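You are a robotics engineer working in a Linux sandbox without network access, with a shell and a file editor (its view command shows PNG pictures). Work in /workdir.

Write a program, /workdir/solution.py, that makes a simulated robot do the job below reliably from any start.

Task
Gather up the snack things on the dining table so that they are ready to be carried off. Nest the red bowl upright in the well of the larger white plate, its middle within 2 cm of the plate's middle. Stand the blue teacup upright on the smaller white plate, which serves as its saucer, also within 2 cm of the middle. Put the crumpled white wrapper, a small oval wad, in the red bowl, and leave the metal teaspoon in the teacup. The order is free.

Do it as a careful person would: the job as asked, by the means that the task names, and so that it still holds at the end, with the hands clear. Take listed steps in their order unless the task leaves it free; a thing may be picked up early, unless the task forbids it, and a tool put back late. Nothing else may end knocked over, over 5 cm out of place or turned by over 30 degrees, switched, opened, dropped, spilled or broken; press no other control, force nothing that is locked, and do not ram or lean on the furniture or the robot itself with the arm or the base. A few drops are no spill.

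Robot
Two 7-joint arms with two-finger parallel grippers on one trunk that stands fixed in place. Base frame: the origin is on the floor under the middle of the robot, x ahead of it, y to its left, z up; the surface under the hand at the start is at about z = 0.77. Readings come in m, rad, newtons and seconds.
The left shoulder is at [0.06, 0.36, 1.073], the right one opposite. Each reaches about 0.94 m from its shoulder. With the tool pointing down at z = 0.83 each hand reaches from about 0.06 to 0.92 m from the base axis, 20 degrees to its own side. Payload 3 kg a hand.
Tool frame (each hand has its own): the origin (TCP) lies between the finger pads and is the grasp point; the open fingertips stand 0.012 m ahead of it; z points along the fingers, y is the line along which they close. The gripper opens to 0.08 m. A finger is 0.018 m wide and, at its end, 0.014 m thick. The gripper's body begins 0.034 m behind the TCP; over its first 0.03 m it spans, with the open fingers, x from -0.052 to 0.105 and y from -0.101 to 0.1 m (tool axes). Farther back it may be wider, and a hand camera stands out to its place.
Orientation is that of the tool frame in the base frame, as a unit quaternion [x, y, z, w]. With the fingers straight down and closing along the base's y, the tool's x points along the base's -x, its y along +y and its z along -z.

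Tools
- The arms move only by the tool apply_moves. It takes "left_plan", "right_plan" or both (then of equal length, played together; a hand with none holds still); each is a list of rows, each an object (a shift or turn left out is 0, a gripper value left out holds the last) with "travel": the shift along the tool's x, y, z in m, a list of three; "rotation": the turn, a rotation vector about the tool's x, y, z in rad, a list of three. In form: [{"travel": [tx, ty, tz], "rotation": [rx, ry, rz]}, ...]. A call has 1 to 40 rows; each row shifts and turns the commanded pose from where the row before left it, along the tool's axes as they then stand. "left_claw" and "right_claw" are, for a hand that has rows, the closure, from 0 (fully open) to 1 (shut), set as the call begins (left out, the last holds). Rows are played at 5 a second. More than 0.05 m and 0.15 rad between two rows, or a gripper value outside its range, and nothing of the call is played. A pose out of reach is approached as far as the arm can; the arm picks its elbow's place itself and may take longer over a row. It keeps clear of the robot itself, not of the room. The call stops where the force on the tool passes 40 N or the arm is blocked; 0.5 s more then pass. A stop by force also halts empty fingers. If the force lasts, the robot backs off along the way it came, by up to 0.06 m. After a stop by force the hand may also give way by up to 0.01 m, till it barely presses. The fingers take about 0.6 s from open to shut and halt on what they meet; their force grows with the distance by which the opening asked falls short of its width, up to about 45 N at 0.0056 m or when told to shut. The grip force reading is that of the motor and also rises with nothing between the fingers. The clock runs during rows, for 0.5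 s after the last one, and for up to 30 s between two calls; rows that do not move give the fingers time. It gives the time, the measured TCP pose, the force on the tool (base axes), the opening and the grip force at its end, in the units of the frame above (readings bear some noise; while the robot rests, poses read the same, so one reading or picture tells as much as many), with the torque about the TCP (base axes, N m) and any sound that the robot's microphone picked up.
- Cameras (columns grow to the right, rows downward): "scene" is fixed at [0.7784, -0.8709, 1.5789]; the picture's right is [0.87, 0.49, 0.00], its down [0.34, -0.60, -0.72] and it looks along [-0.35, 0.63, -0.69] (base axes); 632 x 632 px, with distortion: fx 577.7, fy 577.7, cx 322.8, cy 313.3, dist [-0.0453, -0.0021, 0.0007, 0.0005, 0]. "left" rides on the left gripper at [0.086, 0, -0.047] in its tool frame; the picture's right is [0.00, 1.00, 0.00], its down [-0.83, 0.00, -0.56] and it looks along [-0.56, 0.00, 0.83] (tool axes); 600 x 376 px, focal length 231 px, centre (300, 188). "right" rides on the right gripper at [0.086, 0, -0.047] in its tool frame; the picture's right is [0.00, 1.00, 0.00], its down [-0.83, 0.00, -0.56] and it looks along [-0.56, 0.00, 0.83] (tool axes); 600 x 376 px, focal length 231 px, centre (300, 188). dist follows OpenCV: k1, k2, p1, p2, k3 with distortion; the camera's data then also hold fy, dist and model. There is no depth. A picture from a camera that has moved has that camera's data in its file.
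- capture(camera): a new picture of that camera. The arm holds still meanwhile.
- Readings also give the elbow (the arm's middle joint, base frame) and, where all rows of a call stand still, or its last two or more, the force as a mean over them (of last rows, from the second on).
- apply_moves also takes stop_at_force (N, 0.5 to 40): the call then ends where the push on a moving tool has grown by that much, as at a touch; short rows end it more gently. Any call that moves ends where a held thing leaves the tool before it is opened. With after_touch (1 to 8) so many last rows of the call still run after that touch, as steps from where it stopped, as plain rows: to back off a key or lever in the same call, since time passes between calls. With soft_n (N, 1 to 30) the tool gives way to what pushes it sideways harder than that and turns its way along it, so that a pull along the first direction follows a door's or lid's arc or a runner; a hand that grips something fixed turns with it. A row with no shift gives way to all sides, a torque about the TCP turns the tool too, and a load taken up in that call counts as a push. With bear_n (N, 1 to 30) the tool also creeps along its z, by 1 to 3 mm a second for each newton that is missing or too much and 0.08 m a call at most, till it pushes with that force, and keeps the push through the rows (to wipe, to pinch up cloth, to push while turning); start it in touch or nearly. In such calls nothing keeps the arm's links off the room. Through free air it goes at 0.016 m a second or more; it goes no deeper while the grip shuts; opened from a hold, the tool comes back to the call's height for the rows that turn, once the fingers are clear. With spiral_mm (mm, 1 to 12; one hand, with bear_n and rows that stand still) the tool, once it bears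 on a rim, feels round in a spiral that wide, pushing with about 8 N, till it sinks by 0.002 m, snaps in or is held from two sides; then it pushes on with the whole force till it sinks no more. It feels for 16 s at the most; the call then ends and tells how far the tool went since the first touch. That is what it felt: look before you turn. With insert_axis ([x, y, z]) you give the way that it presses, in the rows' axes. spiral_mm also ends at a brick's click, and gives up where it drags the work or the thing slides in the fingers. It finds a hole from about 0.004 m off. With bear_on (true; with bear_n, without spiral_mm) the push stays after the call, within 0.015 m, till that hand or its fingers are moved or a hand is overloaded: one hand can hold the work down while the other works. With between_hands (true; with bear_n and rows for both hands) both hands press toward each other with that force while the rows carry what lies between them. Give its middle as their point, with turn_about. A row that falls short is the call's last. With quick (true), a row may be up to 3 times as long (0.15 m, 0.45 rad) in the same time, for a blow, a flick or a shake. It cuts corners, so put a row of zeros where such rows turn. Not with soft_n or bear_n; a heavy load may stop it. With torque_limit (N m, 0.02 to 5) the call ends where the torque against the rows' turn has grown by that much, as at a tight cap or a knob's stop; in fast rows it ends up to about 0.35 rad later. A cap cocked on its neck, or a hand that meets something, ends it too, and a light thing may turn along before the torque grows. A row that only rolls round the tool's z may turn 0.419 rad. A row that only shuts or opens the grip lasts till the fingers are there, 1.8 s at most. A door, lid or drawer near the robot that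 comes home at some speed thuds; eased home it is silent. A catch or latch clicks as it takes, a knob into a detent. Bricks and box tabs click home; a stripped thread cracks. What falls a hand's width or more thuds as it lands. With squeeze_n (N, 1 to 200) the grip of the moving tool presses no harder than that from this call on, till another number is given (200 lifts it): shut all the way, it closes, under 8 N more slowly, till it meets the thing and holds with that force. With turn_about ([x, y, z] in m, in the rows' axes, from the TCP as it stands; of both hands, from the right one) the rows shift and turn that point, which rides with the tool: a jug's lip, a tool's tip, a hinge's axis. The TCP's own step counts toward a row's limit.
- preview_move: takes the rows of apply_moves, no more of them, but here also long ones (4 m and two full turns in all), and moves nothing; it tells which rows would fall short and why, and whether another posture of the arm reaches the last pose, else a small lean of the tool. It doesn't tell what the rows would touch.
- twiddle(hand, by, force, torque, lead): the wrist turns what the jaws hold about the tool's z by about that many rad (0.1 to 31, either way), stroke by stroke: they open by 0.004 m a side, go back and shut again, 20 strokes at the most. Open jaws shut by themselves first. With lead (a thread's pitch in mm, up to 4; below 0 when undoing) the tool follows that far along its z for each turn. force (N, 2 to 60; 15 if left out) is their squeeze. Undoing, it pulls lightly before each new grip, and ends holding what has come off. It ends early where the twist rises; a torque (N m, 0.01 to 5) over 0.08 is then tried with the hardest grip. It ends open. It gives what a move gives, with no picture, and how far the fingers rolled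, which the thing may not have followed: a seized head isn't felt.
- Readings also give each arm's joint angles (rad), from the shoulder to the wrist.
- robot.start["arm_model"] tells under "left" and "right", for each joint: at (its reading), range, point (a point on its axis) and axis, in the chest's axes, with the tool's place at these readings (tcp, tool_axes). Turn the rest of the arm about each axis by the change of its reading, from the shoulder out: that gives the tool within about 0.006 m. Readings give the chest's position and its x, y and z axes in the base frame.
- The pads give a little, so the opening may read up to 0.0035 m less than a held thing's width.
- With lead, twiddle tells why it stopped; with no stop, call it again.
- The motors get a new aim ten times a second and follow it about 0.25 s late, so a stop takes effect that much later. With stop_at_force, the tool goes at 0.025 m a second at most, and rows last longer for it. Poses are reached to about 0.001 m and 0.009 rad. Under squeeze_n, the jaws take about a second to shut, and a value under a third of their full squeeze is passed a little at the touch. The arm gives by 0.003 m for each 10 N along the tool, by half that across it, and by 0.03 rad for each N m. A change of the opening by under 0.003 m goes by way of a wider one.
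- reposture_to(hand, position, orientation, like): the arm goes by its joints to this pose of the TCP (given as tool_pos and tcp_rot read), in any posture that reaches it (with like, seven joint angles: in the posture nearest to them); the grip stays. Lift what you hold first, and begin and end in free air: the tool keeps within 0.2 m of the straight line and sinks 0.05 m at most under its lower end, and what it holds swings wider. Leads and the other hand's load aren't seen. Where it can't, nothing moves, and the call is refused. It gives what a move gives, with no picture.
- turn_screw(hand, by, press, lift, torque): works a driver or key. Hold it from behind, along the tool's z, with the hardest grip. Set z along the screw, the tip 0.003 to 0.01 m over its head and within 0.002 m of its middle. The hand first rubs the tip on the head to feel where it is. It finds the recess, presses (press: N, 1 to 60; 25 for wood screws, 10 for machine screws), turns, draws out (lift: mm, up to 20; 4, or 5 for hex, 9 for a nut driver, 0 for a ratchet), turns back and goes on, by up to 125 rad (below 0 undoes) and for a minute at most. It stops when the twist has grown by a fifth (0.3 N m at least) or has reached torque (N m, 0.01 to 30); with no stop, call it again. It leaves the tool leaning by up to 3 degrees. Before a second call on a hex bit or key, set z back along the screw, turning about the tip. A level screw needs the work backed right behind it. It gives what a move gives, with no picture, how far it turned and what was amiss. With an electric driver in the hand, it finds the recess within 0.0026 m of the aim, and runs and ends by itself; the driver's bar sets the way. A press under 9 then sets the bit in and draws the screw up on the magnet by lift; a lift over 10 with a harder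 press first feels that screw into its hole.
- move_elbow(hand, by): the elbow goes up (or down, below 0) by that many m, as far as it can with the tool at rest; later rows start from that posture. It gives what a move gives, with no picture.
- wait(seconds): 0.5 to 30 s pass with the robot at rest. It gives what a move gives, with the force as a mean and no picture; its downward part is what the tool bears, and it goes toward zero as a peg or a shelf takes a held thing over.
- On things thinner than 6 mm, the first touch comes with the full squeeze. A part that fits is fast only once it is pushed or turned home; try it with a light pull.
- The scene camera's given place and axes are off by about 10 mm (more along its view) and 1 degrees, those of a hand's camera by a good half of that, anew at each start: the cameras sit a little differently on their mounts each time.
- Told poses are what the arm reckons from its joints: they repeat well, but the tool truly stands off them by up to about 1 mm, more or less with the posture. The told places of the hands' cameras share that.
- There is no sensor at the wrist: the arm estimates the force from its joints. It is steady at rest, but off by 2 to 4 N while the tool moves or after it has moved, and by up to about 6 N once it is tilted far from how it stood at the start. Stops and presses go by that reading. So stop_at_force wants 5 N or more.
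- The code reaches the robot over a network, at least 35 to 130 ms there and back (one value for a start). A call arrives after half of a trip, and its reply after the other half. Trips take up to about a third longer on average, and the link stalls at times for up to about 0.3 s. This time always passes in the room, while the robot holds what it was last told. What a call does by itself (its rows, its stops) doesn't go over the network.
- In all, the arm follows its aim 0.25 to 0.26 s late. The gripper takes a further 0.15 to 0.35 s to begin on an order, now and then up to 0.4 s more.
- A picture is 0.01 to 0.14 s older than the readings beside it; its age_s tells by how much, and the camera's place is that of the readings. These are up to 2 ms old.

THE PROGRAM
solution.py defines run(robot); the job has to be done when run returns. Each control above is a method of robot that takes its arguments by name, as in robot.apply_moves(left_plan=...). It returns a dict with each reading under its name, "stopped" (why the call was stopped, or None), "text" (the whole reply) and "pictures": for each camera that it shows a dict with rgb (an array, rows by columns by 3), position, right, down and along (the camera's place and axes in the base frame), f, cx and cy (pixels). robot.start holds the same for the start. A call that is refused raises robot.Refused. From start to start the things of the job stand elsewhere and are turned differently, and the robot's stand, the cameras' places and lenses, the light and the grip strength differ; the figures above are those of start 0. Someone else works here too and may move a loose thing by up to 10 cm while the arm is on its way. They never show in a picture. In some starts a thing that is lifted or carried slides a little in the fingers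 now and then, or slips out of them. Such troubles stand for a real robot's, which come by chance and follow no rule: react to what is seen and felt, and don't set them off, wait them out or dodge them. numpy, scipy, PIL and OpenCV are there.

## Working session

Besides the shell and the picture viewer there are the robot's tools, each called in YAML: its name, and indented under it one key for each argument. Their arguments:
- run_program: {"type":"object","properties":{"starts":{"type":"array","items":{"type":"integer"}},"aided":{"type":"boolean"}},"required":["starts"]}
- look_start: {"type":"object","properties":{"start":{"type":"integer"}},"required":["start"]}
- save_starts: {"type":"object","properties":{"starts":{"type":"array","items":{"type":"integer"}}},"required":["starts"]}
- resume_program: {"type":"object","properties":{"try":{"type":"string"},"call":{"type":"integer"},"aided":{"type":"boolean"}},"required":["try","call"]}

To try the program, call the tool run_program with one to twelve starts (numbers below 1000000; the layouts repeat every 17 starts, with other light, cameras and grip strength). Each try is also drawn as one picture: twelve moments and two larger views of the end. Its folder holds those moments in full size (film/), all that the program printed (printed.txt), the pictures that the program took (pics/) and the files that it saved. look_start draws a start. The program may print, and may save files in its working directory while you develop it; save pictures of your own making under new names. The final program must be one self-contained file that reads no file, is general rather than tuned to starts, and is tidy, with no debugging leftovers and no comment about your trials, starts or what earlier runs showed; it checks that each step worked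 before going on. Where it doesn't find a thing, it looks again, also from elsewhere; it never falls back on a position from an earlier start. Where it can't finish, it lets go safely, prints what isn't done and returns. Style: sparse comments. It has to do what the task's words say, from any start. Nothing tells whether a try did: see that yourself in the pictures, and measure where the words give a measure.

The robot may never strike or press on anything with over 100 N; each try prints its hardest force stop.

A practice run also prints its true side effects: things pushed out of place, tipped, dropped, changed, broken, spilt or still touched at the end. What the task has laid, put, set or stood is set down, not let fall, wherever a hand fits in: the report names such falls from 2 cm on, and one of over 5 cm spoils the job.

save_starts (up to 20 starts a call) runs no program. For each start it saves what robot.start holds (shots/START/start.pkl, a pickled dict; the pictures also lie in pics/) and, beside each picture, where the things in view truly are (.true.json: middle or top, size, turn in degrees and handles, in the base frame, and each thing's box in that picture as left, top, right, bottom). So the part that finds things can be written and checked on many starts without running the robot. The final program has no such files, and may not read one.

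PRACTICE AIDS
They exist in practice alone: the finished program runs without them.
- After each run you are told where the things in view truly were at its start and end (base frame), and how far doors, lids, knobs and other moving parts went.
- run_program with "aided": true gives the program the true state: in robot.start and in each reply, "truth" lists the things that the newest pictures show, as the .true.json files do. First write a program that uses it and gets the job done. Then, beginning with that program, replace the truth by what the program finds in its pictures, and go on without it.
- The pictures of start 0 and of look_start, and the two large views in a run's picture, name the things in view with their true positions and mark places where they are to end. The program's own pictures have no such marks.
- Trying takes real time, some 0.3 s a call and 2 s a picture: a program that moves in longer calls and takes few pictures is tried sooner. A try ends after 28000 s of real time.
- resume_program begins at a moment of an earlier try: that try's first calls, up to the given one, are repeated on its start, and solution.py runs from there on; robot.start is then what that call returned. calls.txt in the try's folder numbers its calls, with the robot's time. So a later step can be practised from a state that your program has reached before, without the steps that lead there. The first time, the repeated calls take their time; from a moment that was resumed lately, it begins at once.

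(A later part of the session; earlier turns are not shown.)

View /workdir/v/scene0.png

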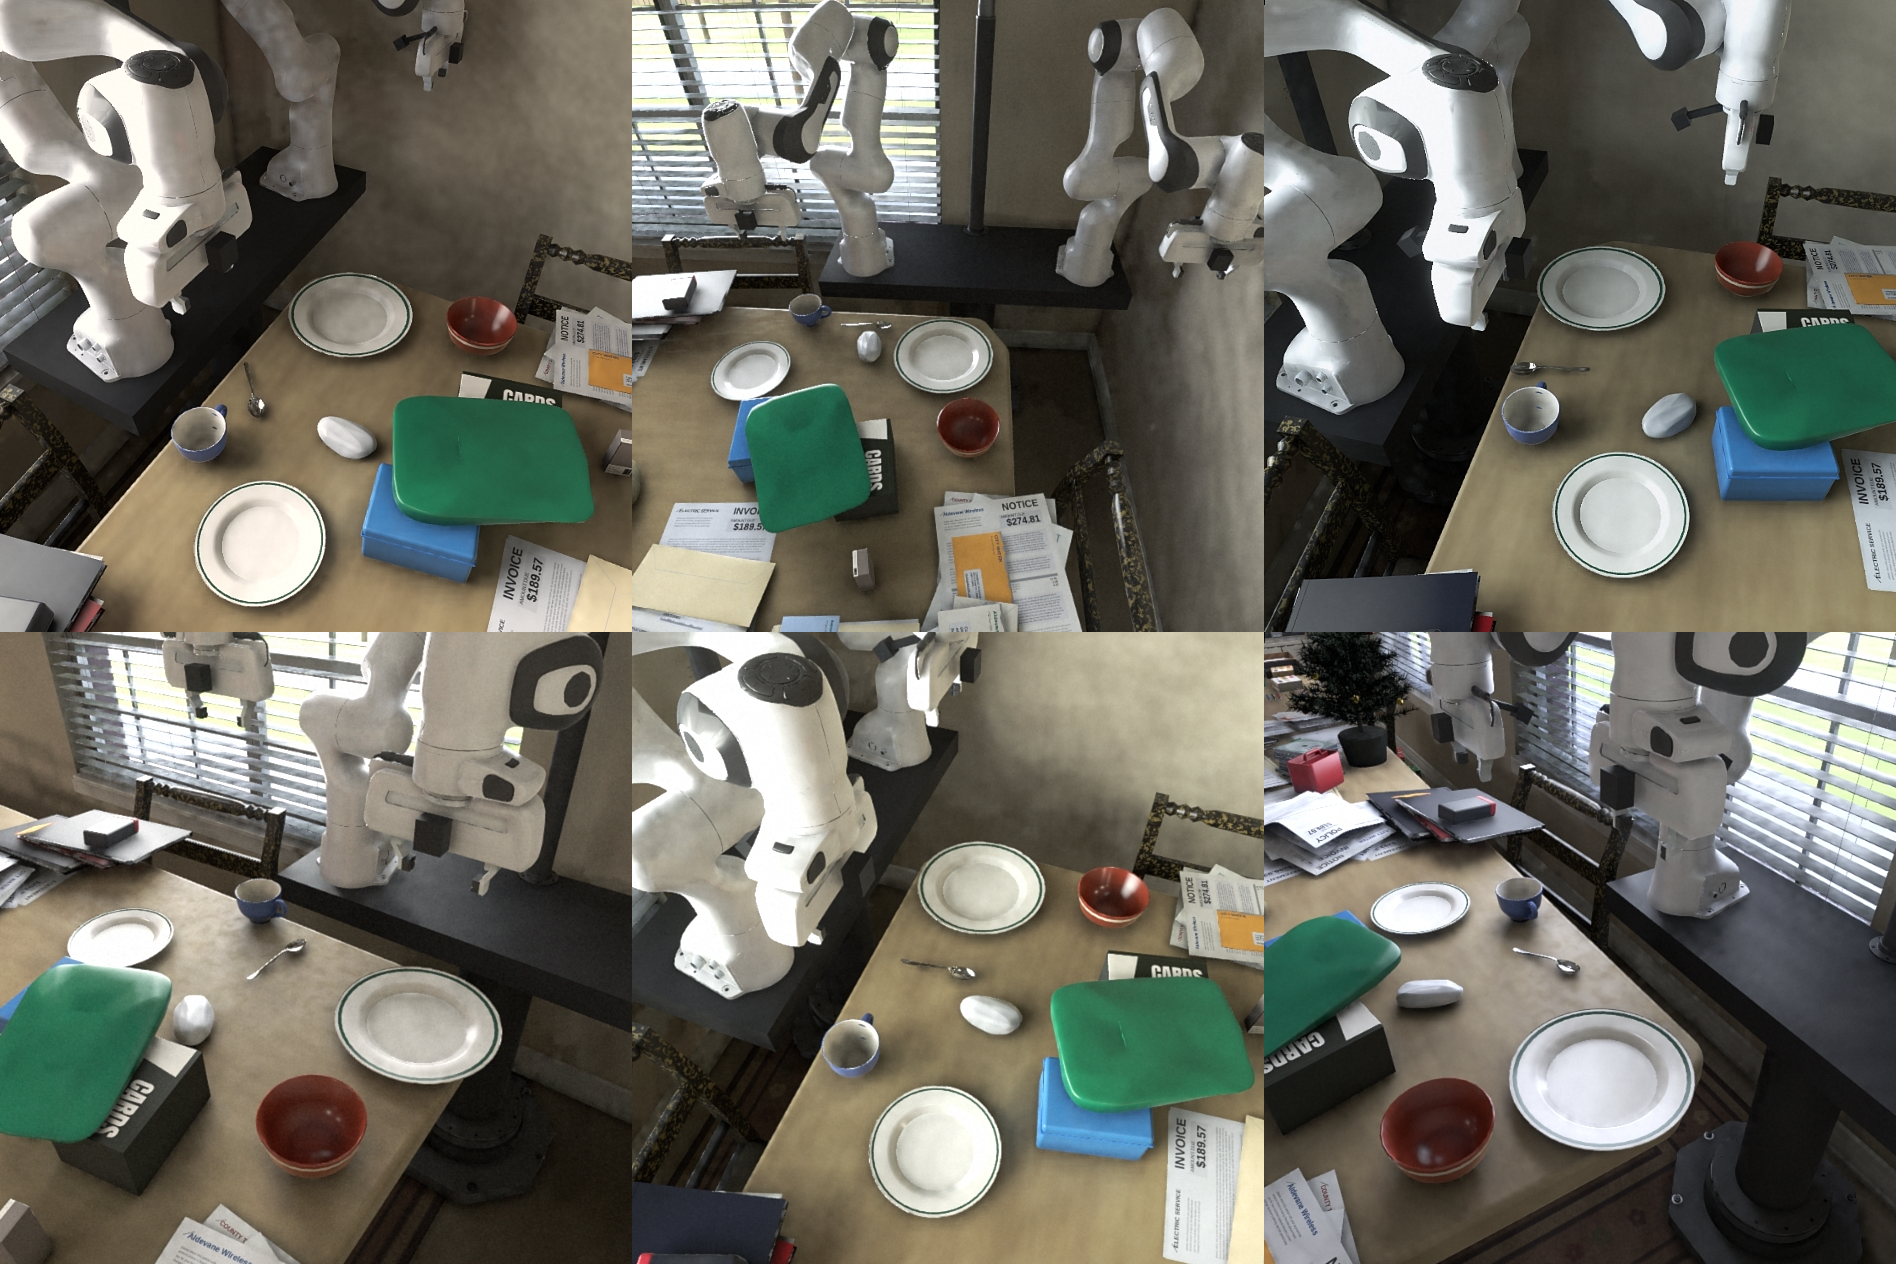

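View /workdir/v/right0.png

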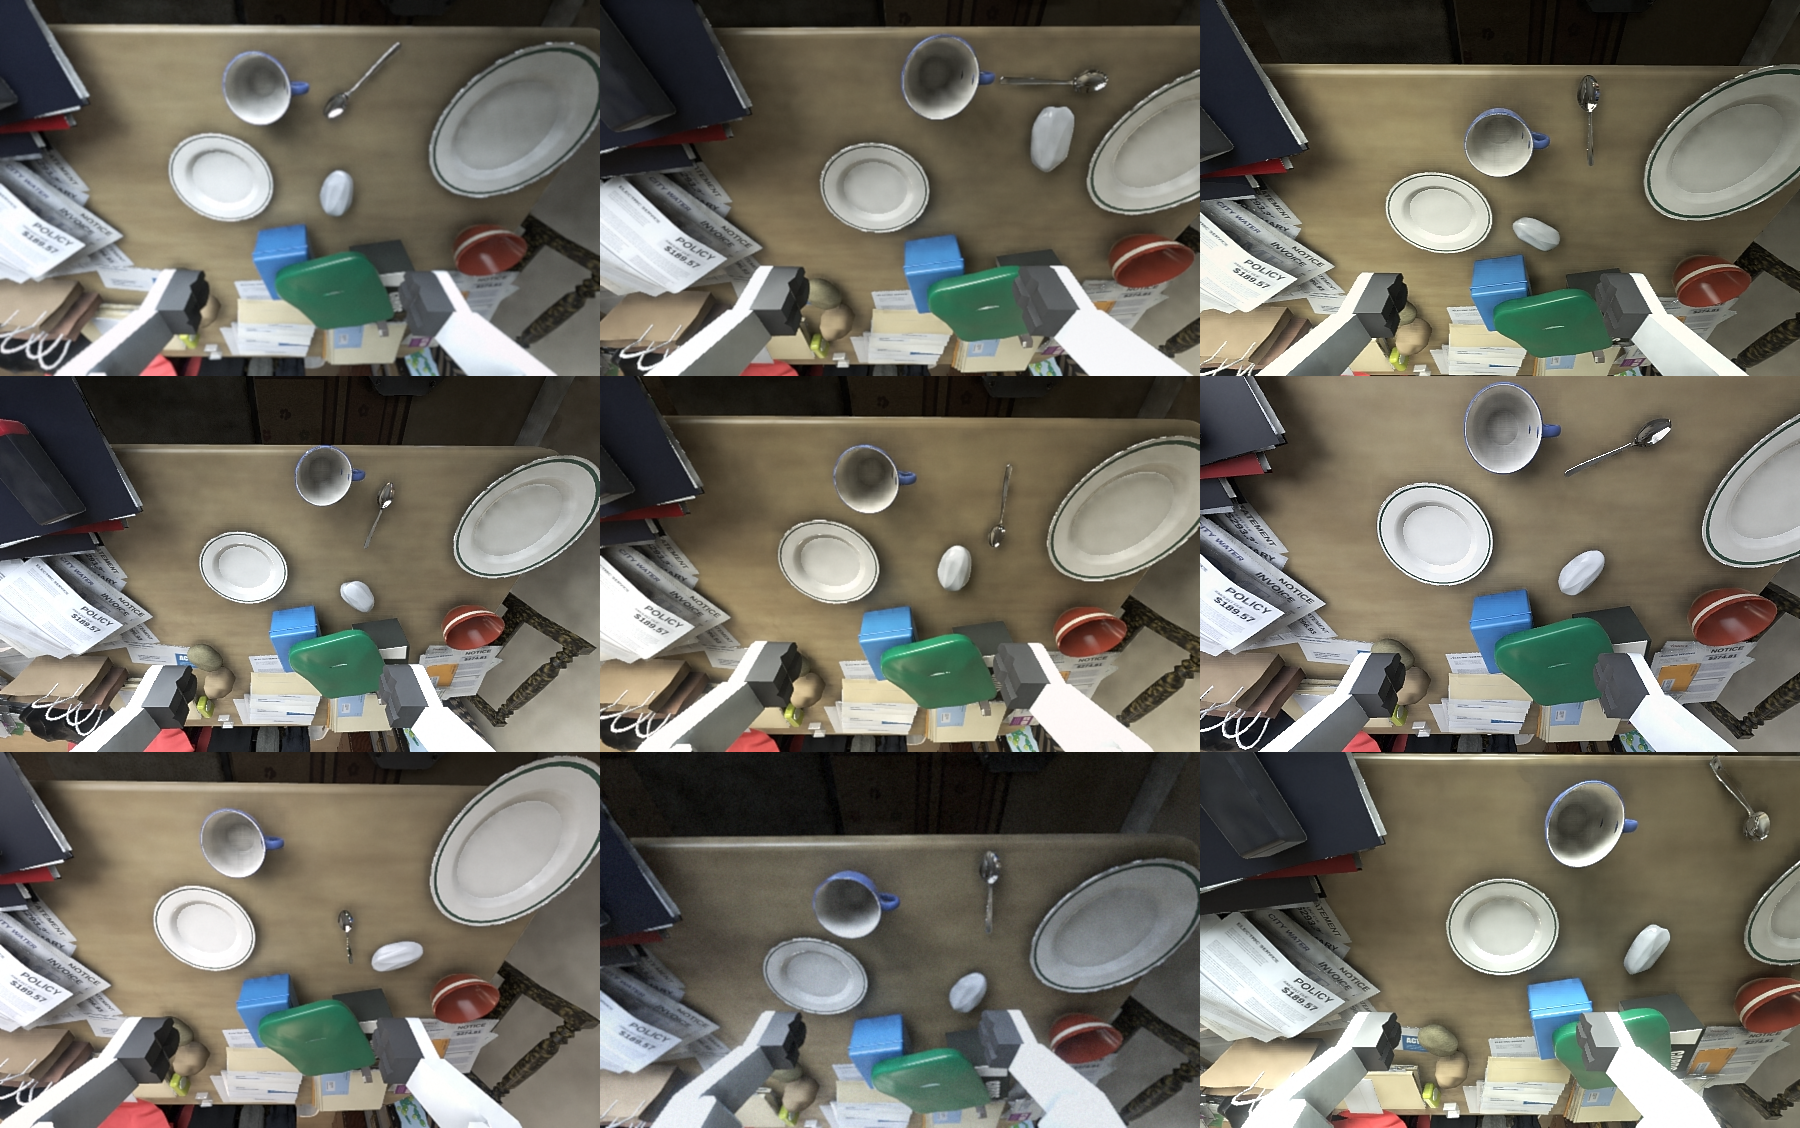

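```bash
cd /workdir; cat > solution.py <<'EOF'
import numpy as np, time, pickle
from scipy.spatial.transform import Rotation as Rot

DOWN = np.diag([-1., 1., -1.])
CAM = np.array([0.086, 0, -0.047])
def ori(yaw=0, pitch=0, roll=0):
    return Rot.from_euler('z', yaw, degrees=True).as_matrix() @ DOWN @ Rot.from_euler('YX', [pitch, roll], degrees=True).as_matrix()

def run(robot):
    st = {'r': robot.start}
    log = []
    def pose(h):
        r = st['r']
        return np.array(r[h + '_tool_pos']), Rot.from_quat(r[h + '_tcp_rot']).as_matrix()
    def go(p, R, h='right', **kw):
        p0, R0 = pose(h)
        rv = Rot.from_matrix(R0.T @ R).as_rotvec()
        n = int(max(1, np.ceil(np.linalg.norm(p - p0) / 0.04), np.ceil(np.linalg.norm(rv) / 0.13)))
        rows = []
        Rc = R0
        for i in range(n):
            rows.append({'travel': (Rc.T @ (p - p0) / n).tolist(), 'rotation': (rv / n).tolist()})
            Rc = Rc @ Rot.from_rotvec(rv / n).as_matrix()
        rows += [{'travel': [0, 0, 0]}] * 2
        t = time.time()
        r = robot.apply_moves(**{h + '_plan': rows}, **kw)
        st['r'] = r
        p1, R1 = pose(h)
        print('go', len(rows), 'real %.1f' % (time.time() - t), r['time_s'], r['stopped'], np.round(p1 - p, 4), np.round(Rot.from_matrix(R.T @ R1).as_rotvec(), 4), list(r['pictures']), r['right_joint angles'], r['right_force'])
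        log.append(r)
        return r
    T = {t['name']: np.array(t['centre']) for t in robot.start['truth']}
    print(robot.start['truth'])
    print([a for a in dir(robot) if not a.startswith('_')])
    r = go(np.array([0.36, 0.36, 1.15]), DOWN, 'left')
    print(r['text']); print({k: v for k, v in r.items() if k not in ('pictures', 'text')})
    def look(target, dist, yaw, pitch):
        R = ori(yaw, pitch)
        a = R @ np.array([-0.563, 0, 0.8265])
        return go(target - a * dist - R @ CAM, R)
    pv = robot.preview_move(right_plan=[{'travel': [-0.3, 0, 0]}, {'travel': [-0.4, 0, 0]}, {'rotation': [0, 0, 3.0]}])
    print(pv)
    look(np.array([0.48, -0.45, 0.77]), 0.40, 0, 25)
    look(np.array([0.48, -0.25, 0.77]), 0.40, 0, 25)
    look(np.array([0.52, -0.08, 0.77]), 0.38, 0, 25)
    look(np.array([0.52, -0.15, 0.77]), 0.38, 70, 15)
    look(np.array([0.48, -0.35, 0.77]), 0.38, -70, 15)
    for name, d in [('teaspoon', 0.16), ('crumpled wrapper', 0.18), ('teacup', 0.19), ('dessert plate', 0.22)]:
        look(T[name], d, -70, 30)
        look(T[name], d, 0, 20)
    look(np.array([0.48, -0.25, 0.77]), 0.40, 0, 25)
    for name, d in [('dinner plate', 0.25), ('stoneware bowl', 0.22)]:
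        look(T[name], d, 0, 15)
        look(T[name], d, 60, 25)
    look(np.array([0.48, -0.25, 0.77]), 0.40, 0, 25)
    r = robot.capture(camera='right'); print(r['text'], list(r))
    pickle.dump(log, open('log.pkl', 'wb'))
EOF
```

```text
(no output)
```

run_program:
  starts: [0]
  aided: true

```text
start 0: the program ran to its end; ended at 56 s after 22 calls; force stops 0; side effects: none; picture: runs/002_start0/film.png
truly, at the start (base frame, m): stoneware bowl middle [0.66, -0.05, 0.801], turned 0.0 degrees; dinner plate middle [0.411, -0.105, 0.782], turned -160.0 degrees; teacup middle [0.34, -0.488, 0.801], turned 90.0 degrees; dessert plate middle [0.51, -0.59, 0.78], turned 0.0 degrees; crumpled wrapper middle [0.538, -0.372, 0.785], turned -4.0 degrees; teaspoon middle [0.338, -0.356, 0.777], turned -47.0 degrees
truly, at the end (base frame, m): stoneware bowl middle [0.66, -0.05, 0.801], turned 0.0 degrees; dinner plate middle [0.411, -0.105, 0.782], turned -160.0 degrees; teacup middle [0.34, -0.488, 0.801], turned 90.0 degrees; dessert plate middle [0.51, -0.59, 0.78], turned 0.0 degrees; crumpled wrapper middle [0.538, -0.372, 0.785], turned -4.0 degrees; teaspoon middle [0.338, -0.356, 0.777], turned -47.0 degrees; padded mailer middle [0.763, -0.359, 0.871], turned 25.0 degrees; holiday card box middle [0.764, -0.252, 0.814], turned 12.0 degrees; card file box middle [0.709, -0.469, 0.812], turned 12.0 degrees
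 [0.126, 0.22, 0.382, 1.78, 0.129, 1.541, 0.485] [-0.5, 1.6, -1.5]
go 12 real 3.9 10.8 None [ 0.0002 -0.      0.001 ] [-0.0039  0.0025  0.0004] [] [0.056, -0.124, 0.349, 2.203, -0.157, 1.244, -0.757] [0.2, 2.2, -1.0]
go 21 real 7.1 15.7 None [ 0.0001  0.0006 -0.0003] [ 0.0026  0.0036 -0.0034] [] [-0.246, -0.386, 0.278, 2.477, 0.386, 1.162, 1.049] [-0.1, 2.7, 1.6]
go 9 real 2.9 18.1 None [ 0.0009 -0.0006 -0.0005] [-0.0074 -0.0048 -0.    ] [] [-0.314, -0.086, 0.033, 2.834, 0.599, 0.806, 0.431] [-0.3, 0.2, 1.3]
go 12 real 5.0 21.1 None [0.0002 0.0004 0.0002] [ 0.0027  0.0006 -0.0036] [] [-0.164, -0.094, 0.183, 2.791, 0.028, 0.794, -0.012] [-0.6, -0.8, -1.1]
go 12 real 3.7 24.1 None [ 0.0003 -0.0009 -0.0007] [0.0066 0.0078 0.0003] [] [-0.278, 0.3, 0.051, 2.192, 0.497, 1.021, 0.651] [-0.1, 0.9, -0.2]
go 12 real 4.3 27.1 None [-0.0004 -0.0001 -0.0004] [-0.001  -0.0053  0.0059] [] [-0.154, 0.309, 0.134, 2.133, -0.052, 1.047, 0.023] [-1.0, 0.5, -1.8]
go 12 real 3.5 30.1 None [-0.0001 -0.0003  0.0004] [-0.002  -0.0009 -0.0003] [] [-0.471, -0.091, -0.171, 2.623, 0.304, 1.075, 0.375] [-0.1, -0.3, -0.3]
go 12 real 4.2 33.2 None [-0.0001  0.     -0.0004] [-0.0016 -0.0013 -0.0023] [] [-0.379, -0.204, 0.026, 2.724, -0.138, 0.953, -0.257] [0.3, 0.1, -0.7]
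go 12 real 3.4 36.2 None [ 0.0008 -0.0008  0.0007] [0.006  0.0005 0.0018] [] [-0.51, 0.398, -0.112, 1.913, 0.335, 1.3, 0.429] [-1.5, -0.3, 0.3]
go 12 real 4.6 39.2 None [ 0.0002  0.0006 -0.    ] [ 0.0036 -0.0053  0.0027] [] [-0.407, 0.272, -0.012, 2.084, -0.155, 1.105, -0.325] [0.1, 0.2, -0.7]
go 12 real 3.6 42.3 None [-0.0001  0.0001  0.0005] [-0.0009 -0.0007  0.0039] [] [-0.073, -0.108, 0.279, 2.105, 0.113, 1.569, 0.176] [1.6, -1.0, -2.0]
go 8 real 3.4 44.5 None [-0.0008 -0.0007  0.0004] [-0.0009  0.005  -0.0082] [] [0.11, -0.08, 0.482, 2.457, 0.222, 0.991, 0.433] [-0.2, 0.3, 0.2]
go 11 real 3.6 47.3 None [-0.      0.0004  0.0004] [0.0004 0.0026 0.01  ] [] [0.178, 0.127, 0.532, 2.218, -0.215, 1.241, -0.204] [0.3, 0.0, -0.2]
go 11 real 4.4 50.1 None [-0.0002  0.0011  0.0002] [-0.0032 -0.0012 -0.0065] [] [0.183, 0.689, 0.356, 1.407, -0.103, 1.309, 0.52] [-1.6, 1.3, -2.1]
go 11 real 3.7 52.9 None [ 0.0001 -0.0005 -0.0005] [-0.0018 -0.0021  0.0004] [] [0.351, 0.932, 0.372, 0.988, -0.464, 1.677, -0.356] [0.6, 0.0, -2.1]
go 11 real 4.8 55.8 None [-0.0004  0.001   0.0005] [-0.0015  0.0012 -0.0024] [] [-0.066, -0.106, 0.274, 2.103, 0.113, 1.571, 0.175] [-0.6, -0.2, -2.8]
taken ['stopped', 'text', 'taken', 'truth', 'pictures']
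```

```bash
cd /workdir; ls runs/002_start0 runs/002_start0/*/ | head -50; head -c 5500 runs/002_start0/printed.txt | cut -c1-1500; head -5 runs/002_start0/calls.txt | cut -c1-300
```

```text
runs/002_start0:
calls.txt
film
film.png
log.pkl
pics
printed.txt
solution.py

runs/002_start0/film/:
00_0s.png
01_6s.png
02_11s.png
03_18s.png
04_24s.png
05_30s.png
06_30s.png
07_36s.png
08_42s.png
09_47s.png
10_53s.png
11_56s.png

runs/002_start0/pics/:
000_left.json
000_left.png
000_right.json
000_right.png
000_scene.json
000_scene.png
031_right.json
031_right.png
[{'name': 'stoneware bowl', 'centre': [0.66, -0.05, 0.801], 'size': [0.132, 0.126, 0.063], 'yaw': 0.0, 'tilt': 0, 'foot_top_z': [0.77, 0.833]}, {'name': 'dinner plate', 'centre': [0.411, -0.105, 0.782], 'size': [0.25, 0.25, 0.024], 'yaw': -160.0, 'tilt': 0, 'foot_top_z': [0.77, 0.794]}, {'name': 'teacup', 'centre': [0.34, -0.488, 0.801], 'size': [0.112, 0.086, 0.062], 'yaw': 90.0, 'tilt': 0, 'foot_top_z': [0.77, 0.832], 'handles': [[0.34, -0.436, 0.81]]}, {'name': 'dessert plate', 'centre': [0.51, -0.59, 0.78], 'size': [0.19, 0.19, 0.02], 'yaw': 0.0, 'tilt': 0, 'foot_top_z': [0.77, 0.79]}, {'name': 'crumpled wrapper', 'centre': [0.538, -0.372, 0.785], 'size': [0.105, 0.062, 0.031], 'yaw': -4.0, 'tilt': 0, 'foot_top_z': [0.77, 0.801]}, {'name': 'teaspoon', 'centre': [0.338, -0.356, 0.777], 'size': [0.14, 0.029, 0.014], 'yaw': -47.0, 'tilt': 0, 'foot_top_z': [0.77, 0.784], 'handles': [[0.325, -0.342, 0.777]]}]
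['Refused', 'start']
go 5 real 2.3 1.6 None [-0.0006 -0.0008  0.    ] [0. 0. 0.] [] [-0.244, -0.799, -0.023, 2.693, -0.014, 1.246, -0.248] [-0.6, 1.1, -0.2]
time_s: 1.6
left_tool_pos: [0.3594, 0.3592, 1.15]
left_tcp_rot: [0.0, 1.0, 0.0, 0.0]
left_force: [0.7, -0.5, -1.6]
left_mean force: [0.55, -0.74, -1.23]
left_moment: [0.22, -0.02, 0.01]
left_gripper_width: 0.08
left_grasp_force: 0.1
left_joint angles: [-0.086, -0.845, 0.066, 2.594, 0.051, 1.393, -0.051]
left_elbow: [-0.121, 0.3391, 1.3439]
right_tool_pos: [0.3585, -0.4419, 1.1021]
right_tcp_rot: [0.003, 1.0, 0.001, 0.001]
right_force: [-0.6, 1.1, -0.2]
right_mean force: [-0.8, 1.19, -0.67]
right_moment: [-0.11, 0.0, -0.01]
right_gripper_width: 0.08
right_grasp_force: 0.0
right_joint angles: [-0.244, -0.799, -0.023, 2.693, -0.014, 1.246, -0.248]
right_elbow: [-0.104, -0.321, 1.353]
left joints allow a turn about the tool's z of: [4.712, -3.142]
chest position: [0.0001, 0.0, 1.0731]
chest axes: [[1.0, 0.0, 0.0], [0.0, 1.0, 0.0], [0.0, 0.0, 1.0]]
{'stopped': None, 'time_s': 1.6, 'left_tool_pos': [0.3594, 0.3592, 1.15], 'left_tcp_rot': [0.0, 1.0, 0.0, 0.0], 'left_force': [0.7, -0.5, -1.6], 'left_mean force': [0.55, -0.74, -1.23], 'left_moment': [0.22, -0.02, 0.01], 'left_gripper_width': 0.08, 'left_grasp_force': 0.1, 'left_joint angles': [-0.086, -0.845, 0.066, 2.594, 0.051, 1.393, -0.051], 'left_elbow': [-0.121, 0.3391, 1.3439], 'right_tool_pos': [0.3585, -0.4419, 1.1021], 'right_tcp_rot': [0.003, 1.0, 0.001, 0.001], 'right_force': [-0.6, 1.1, -0.2], 'right_mean force': [-0.8, 1.19, -0.67], 'right_moment': [-0.11, 0.0, -0.01], 'right_gripper_width': 0.08, 'right_grasp_force': 0.0, 'right_joint angles': [-0.244, -0.799, -0.023, 2.693, -0.014, 1.246, -0.248], 'right_elbow': [-0.104, -0.321, 1.353], "left joints allow a turn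 about the tool's z of": [4.712, -3.142], 'chest position': [0.0001, 0.0, 1.0731], 'chest axes': [[1.0, 0.0, 0.0], [0.0, 1.0, 0.0], [0.0, 0.0, 1.0]], 'truth': [{'name': 'stoneware bowl', 'centre': [0.66, -0.05, 0.801], 'size': [0.132, 0.126, 0.063], 'yaw': 0.0, 'tilt': 0, 'foot_top_z': [0.77, 0.833]}, {'name': 'dinner plate', 'centre': [0.411, -0.105, 0.782], 'size': [0.25, 0.25, 0.024], 'yaw': -160.0, 'tilt': 0, 'foot_top_z': [0.77, 0.794]}, {'name': 'teacup', 'centre': [0.34, -0.488, 0.801], 'size': [0.112, 0.086, 0.062], 'yaw': 90.0, 'tilt': 0, 'foot_top_z': [0.77, 0.832], 'handles': [[0.34, -0.436, 0.81]]}, {'name': 'dessert plate', 'centre': [0.51, -0.59, 0.78], 'size': [0.19, 0.19, 0.02], 'yaw':
{'stopped': None, 'text': 'right hand would fall short: row 2, 3 (row 2: the arm is stretched; short by 0.236 m and 0.0 rad; no clear posture reaches the last pose from here)', 'right hand would fall short': 'row 2, 3 (row 2: the arm is stretched; short by 0.236 m and 0.0 rad; no clear posture reaches the last pose from here)', 'truth': [{'name': 'stoneware bowl', 'centre': [0.66, -0.05, 0.801], 'size': [0.132, 0.126, 0.063], 'yaw': 0.0, 'tilt': 0, 'foot_top_z': [0.77, 0.833]}, {'name': 'dinner plate', 'centre': [0.411, -0.105, 0.782], 'size': [0.25, 0.25, 0.024], 'yaw': -160.0, 'tilt': 0, 'foot_top_z': [0.77, 0.794]}, {'name': 'teacup', 'centre': [0.34, -0.488, 0.801], 'size': [0.112, 0.086, 0.062], 'yaw': 90.0, 'tilt': 0, 'foot_top_z': [0.77, 0.832], 'handles': [[0.34, -0.436, 0.81]]}, {'name': 'dessert plate', 'centre': [0.51, -0.59, 0.78], 'size': [0.19, 0.19, 0.02], 'yaw': 0.0, 'tilt': 0, 'foot_top_z': [0.77, 0.79]}, {'name': 'crumpled wrapper', 'centre': [0.538, -0.372, 0.785], 'size': [0.105, 0.062, 0.031], 'yaw': -4.0, 'tilt': 0, 'foot_top_z': [0.77, 0.801]}, {'name':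 'teaspoon', 'centre': [0.338, -0.356, 0.777], 'size': [0.14, 0.029, 0.014], 'yaw': -47.0, 'tilt': 0, 'foot_top_z': [0.77, 0.784], 'handles': [[0.325, -0.342, 0.777]]}], 'pictures': {}}
go 6 real 2.2 3.5 None [ 0.0004  0.     -0.0008] [0.0015 0.0012 0.0024] [] [-0.229, -0.113, 0.051, 2.119, -0.072, 1.566, -0.162] [-0.4, 1.4, -2.7]
go 8 real 2.9 5.8 None [-0.0005 -0.0001  0.0007] [-0.0039 -0.0031 -0.0009] [] [-0.04, -0.11, 0.246, 2.108, 0.112, 1.566, 0.173] [-0.7, 0.0, -1.4]
go 7 real 3.6 7.8 None [-0.0002 -0.0006 -0.0006] [ 0.     -0.0007  0.    ] [] [0.126, 0.22, 0.382, 1.78, 0.129, 1.541, 0.4
1 1.6 s apply_moves
2 1.7 s preview_move
3 3.5 s apply_moves
4 5.8 s apply_moves
5 7.8 s apply_moves
```

```bash
cd /workdir; python3 - <<'EOF'
s=open('solution.py').read()
i=s.index("    T = {t['name']")
s=s[:i]+'''    T = {t['name']: np.array(t['centre']) for t in robot.start['truth']}
    pics = []
    def snap(tag, cam='right'):
        c = robot.capture(camera=cam)
        pics.append((tag, cam, c['pictures'][cam], {k: v for k, v in st['r'].items() if k != 'text'}))
    def look(target, dist, yaw, pitch, tag='', **kw):
        R = ori(yaw, pitch)
        a = R @ np.array([-0.563, 0, 0.8265])
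        go(target - a * dist - R @ CAM, R, **kw)
        snap(tag)
    look(np.array([0.48, -0.45, 0.77]), 0.40, 0, 25, 'survey')
    look(np.array([0.48, -0.25, 0.77]), 0.40, 0, 25, 'survey')
    look(np.array([0.52, -0.08, 0.77]), 0.38, 0, 25, 'survey')
    look(np.array([0.52, -0.15, 0.77]), 0.38, 70, 15, 'survey')
    look(np.array([0.48, -0.35, 0.77]), 0.38, -70, 15, 'survey')
    look(np.array([0.48, -0.35, 0.77]), 0.38, -150, 25, 'survey')
    for name, d in [('teaspoon', 0.15), ('crumpled wrapper', 0.18), ('teacup', 0.18), ('dessert plate', 0.22)]:
        look(T[name], d, -70, 30, name)
        look(T[name], d, 0, 20, name)
    look(np.array([0.48, -0.25, 0.77]), 0.40, 0, 25, 'shut', right_claw=1.0)
    look(np.array([0.48, -0.25, 0.77]), 0.40, 0, 25, 'half', right_claw=0.5)
    look(np.array([0.48, -0.25, 0.77]), 0.40, 0, 25, 'open', right_claw=0.0)
    for name, d in [('dinner plate', 0.25), ('stoneware bowl', 0.21)]:
        look(T[name], d, 0, 15, name)
        look(T[name], d, 60, 25, name)
    go(np.array([0.50, -0.13, 0.95]), ori(20, 0))
    go(np.array([0.50, -0.13, 0.835]), ori(20, -15)); snap('bowl side')
    go(np.array([0.47, -0.13, 0.93]), ori(0, 0))
    go(np.array([0.42, -0.30, 0.93]), ori(-110, 0))
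    go(np.array([0.42, -0.30, 0.80]), ori(-110, -10)); snap('cup side'); snap('hand', 'scene')
    go(np.array([0.42, -0.30, 0.93]), ori(-110, 0))
    go(np.array([0.36, -0.35, 0.93]), ori(-137, 0))
    go(np.array([0.33, -0.365, 0.88]), ori(-137, 0)); snap('spoon')
    go(np.array([0.42, -0.30, 0.95]), ori(-60, 0))
    go(np.array([0.42, -0.15, 1.05]), ori(0, 0))
    go(np.array([0.42, 0.20, 1.05]), ori(-90, 0), 'left')
    go(np.array([0.42, 0.15, 1.02]), ori(-90, -35), 'left'); snap('hand', 'left'); snap('hand', 'scene')
    go(np.array([0.42, -0.15, 1.05]), ori(90, 0)); snap('hand', 'left'); snap('hand', 'scene')
    pickle.dump(pics, open('pics.pkl', 'wb'))
'''
open('solution.py','w').write(s)
EOF
```

```text
(no output)
```

run_program:
  starts: [0]
  aided: true

```text
start 0: the program ran to its end; ended at 95 s after 63 calls; force stops 0; side effects: none; picture: runs/003_start0/film.png
truly, at the start (base frame, m): stoneware bowl middle [0.66, -0.05, 0.801], turned 0.0 degrees; dinner plate middle [0.411, -0.105, 0.782], turned -160.0 degrees; teacup middle [0.34, -0.488, 0.801], turned 90.0 degrees; dessert plate middle [0.51, -0.59, 0.78], turned 0.0 degrees; crumpled wrapper middle [0.538, -0.372, 0.785], turned -4.0 degrees; teaspoon middle [0.338, -0.356, 0.777], turned -47.0 degrees
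truly, at the end (base frame, m): stoneware bowl middle [0.66, -0.05, 0.801], turned 0.0 degrees; dinner plate middle [0.411, -0.105, 0.782], turned -160.0 degrees; teacup middle [0.34, -0.488, 0.801], turned 90.0 degrees; dessert plate middle [0.51, -0.59, 0.78], turned 0.0 degrees; crumpled wrapper middle [0.538, -0.372, 0.785], turned -4.0 degrees; teaspoon middle [0.338, -0.356, 0.777], turned -47.0 degrees; holiday card box middle [0.764, -0.252, 0.814], turned 12.0 degrees; padded mailer middle [0.763, -0.359, 0.871], turned 25.0 degrees
 8 real 3.0 51.8 None [-0.0016  0.0005  0.0006] [-0.0037  0.0011 -0.0025] [] [0.093, -0.086, 0.503, 2.461, 0.227, 0.984, 0.438] [-0.4, 0.5, -3.0]
go 11 real 3.2 54.8 None [ 0.0004 -0.0007 -0.0004] [0.0009 0.0044 0.0028] [] [0.159, 0.129, 0.55, 2.218, -0.218, 1.241, -0.211] [-0.3, -0.8, -2.8]
go 11 real 4.6 57.8 None [-0.      0.0011  0.0003] [ 0.0028 -0.0052 -0.0057] [] [0.18, 0.714, 0.365, 1.395, -0.122, 1.302, 0.527] [-1.2, -0.1, -0.4]
go 11 real 4.1 60.7 None [-0.0001  0.0009 -0.0003] [-0.0048  0.0005 -0.0031] [] [0.353, 0.955, 0.379, 0.974, -0.473, 1.674, -0.354] [-0.1, -0.2, -1.7]
go 9 real 3.5 63.4 None [-0.0005 -0.0006 -0.0004] [ 0.0003 -0.002   0.0053] [] [-0.024, 0.026, 0.506, 2.388, -0.017, 0.73, 0.15] [-0.3, 1.3, -0.6]
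go 5 real 3.1 65.0 None [ 0.0002  0.0007 -0.0007] [ 0.0018 -0.0006  0.0023] [] [0.211, 0.291, 0.171, 2.52, -0.66, 0.091, 0.67] [-2.0, 0.3, 1.3]
go 6 real 2.1 67.0 None [-0.001  0.     0.001] [ 0.    -0.002 -0.01 ] [] [0.014, -0.01, 0.499, 2.487, 0.007, 0.661, 0.497] [0.3, 1.0, -0.2]
go 17 real 5.5 71.0 None [ 0.0002  0.0003 -0.0011] [0.0049 0.0034 0.0019] [] [-0.243, -0.325, 0.447, 2.808, 0.241, 0.644, 1.913] [-0.5, 0.3, 0.4]
go 6 real 4.7 73.6 None [-0.0004  0.      0.0002] [ 0.0005 -0.0038  0.0034] [] [-1.831, -0.332, 2.19, 2.744, 0.408, 0.347, 1.899] [-0.2, 0.8, -1.0]
go 6 real 2.8 75.9 None [ 0.     -0.0008  0.0003] [0.001  0.0056 0.0008] [] [-0.742, -0.503, 1.0, 2.782, 0.641, 0.756, 1.621] [0.8, 1.6, -1.4]
go 6 real 2.7 77.8 None [0.     0.0001 0.0001] [ 0.0007 -0.0019 -0.0012] [] [-0.716, -0.763, 0.927, 2.955, 0.792, 0.885, 1.868] [0.8, 0.4, 0.7]
go 4 real 2.6 79.2 None [ 0.0001 -0.0005 -0.0003] [-0.0037 -0.0015 -0.0012] [] [-0.895, -0.867, 1.246, 3.032, 1.161, 0.904, 1.628] [-0.4, -0.3, 1.6]
go 13 real 5.2 82.6 None [ 0.0006 -0.0001  0.0004] [ 0.0035 -0.002   0.    ] [] [-0.846, -0.677, 1.089, 2.744, 0.768, 0.922, 0.649] [-0.1, -1.0, -0.4]
go 11 real 4.6 85.5 None [-0.0006  0.      0.0003] [ 0.    -0.004  0.002] [] [-0.515, -0.667, 0.956, 2.489, 0.586, 1.148, 0.063] [-1.6, -0.8, -0.7]
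go 15 real 5.9 89.1 None [ 0.0007 -0.0002  0.0005] [-0.0028 -0.      0.    ] [] [-0.515, -0.665, 0.956, 2.489, 0.585, 1.147, 0.063] [-1.9, 0.8, -0.1]
go 7 real 2.4 91.1 None [-0.0007  0.0007 -0.0006] [ 0.0023 -0.0009 -0.0022] [] [-0.515, -0.665, 0.956, 2.489, 0.585, 1.147, 0.063] [0.4, 0.3, 0.7]
go 15 real 4.5 95.1 None [-0.0006 -0.0003  0.0002] [-0.0014 -0.0014 -0.    ] [] [-0.197, -0.483, 0.686, 2.508, 0.351, 1.047, -1.323] [1.7, -1.1, 0.1]
```

```bash
cd /workdir; cat > mont.py <<'EOF'
import cv2, numpy as np
def mont(ims, cols, fn, labels=None, scale=1):
    h=max(i.shape[0] for i in ims); w=max(i.shape[1] for i in ims)
    rows=(len(ims)+cols-1)//cols
    M=np.zeros((rows*h,cols*w,3),np.uint8)
    for k,i in enumerate(ims):
        if i.ndim==2: i=np.dstack([i]*3)
        i=np.ascontiguousarray(i[...,::-1]).astype(np.uint8)
        if labels: cv2.putText(i,str(labels[k]),(4,16),0,0.5,(0,255,255),1)
        M[k//cols*h:k//cols*h+i.shape[0],k%cols*w:k%cols*w+i.shape[1]]=i
    if scale!=1: M=cv2.resize(M,None,fx=scale,fy=scale,interpolation=cv2.INTER_AREA if scale<1 else cv2.INTER_CUBIC)
    cv2.imwrite(fn,M)
EOF
python3 -c "
import pickle
from mont import *
P=pickle.load(open('runs/003_start0/pics.pkl','rb'))
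print([(i,p[0],p[1]) for i,p in enumerate(P)])
mont([p[2]['rgb'] for p in P[:15]],3,'v/a.png',[f'{i} {p[0]}' for i,p in enumerate(P)])
Q=[i for i in range(15,len(P)) if P[i][1]!='scene']
mont([P[i][2]['rgb'] for i in Q],3,'v/b.png',[f'{i} {P[i][0]}' for i in Q])
"
```

```text
[(0, 'survey', 'right'), (1, 'survey', 'right'), (2, 'survey', 'right'), (3, 'survey', 'right'), (4, 'survey', 'right'), (5, 'survey', 'right'), (6, 'teaspoon', 'right'), (7, 'teaspoon', 'right'), (8, 'crumpled wrapper', 'right'), (9, 'crumpled wrapper', 'right'), (10, 'teacup', 'right'), (11, 'teacup', 'right'), (12, 'dessert plate', 'right'), (13, 'dessert plate', 'right'), (14, 'shut', 'right'), (15, 'half', 'right'), (16, 'open', 'right'), (17, 'dinner plate', 'right'), (18, 'dinner plate', 'right'), (19, 'stoneware bowl', 'right'), (20, 'stoneware bowl', 'right'), (21, 'bowl side', 'right'), (22, 'cup side', 'right'), (23, 'hand', 'scene'), (24, 'spoon', 'right'), (25, 'hand', 'left'), (26, 'hand', 'scene'), (27, 'hand', 'left'), (28, 'hand', 'scene')]
```

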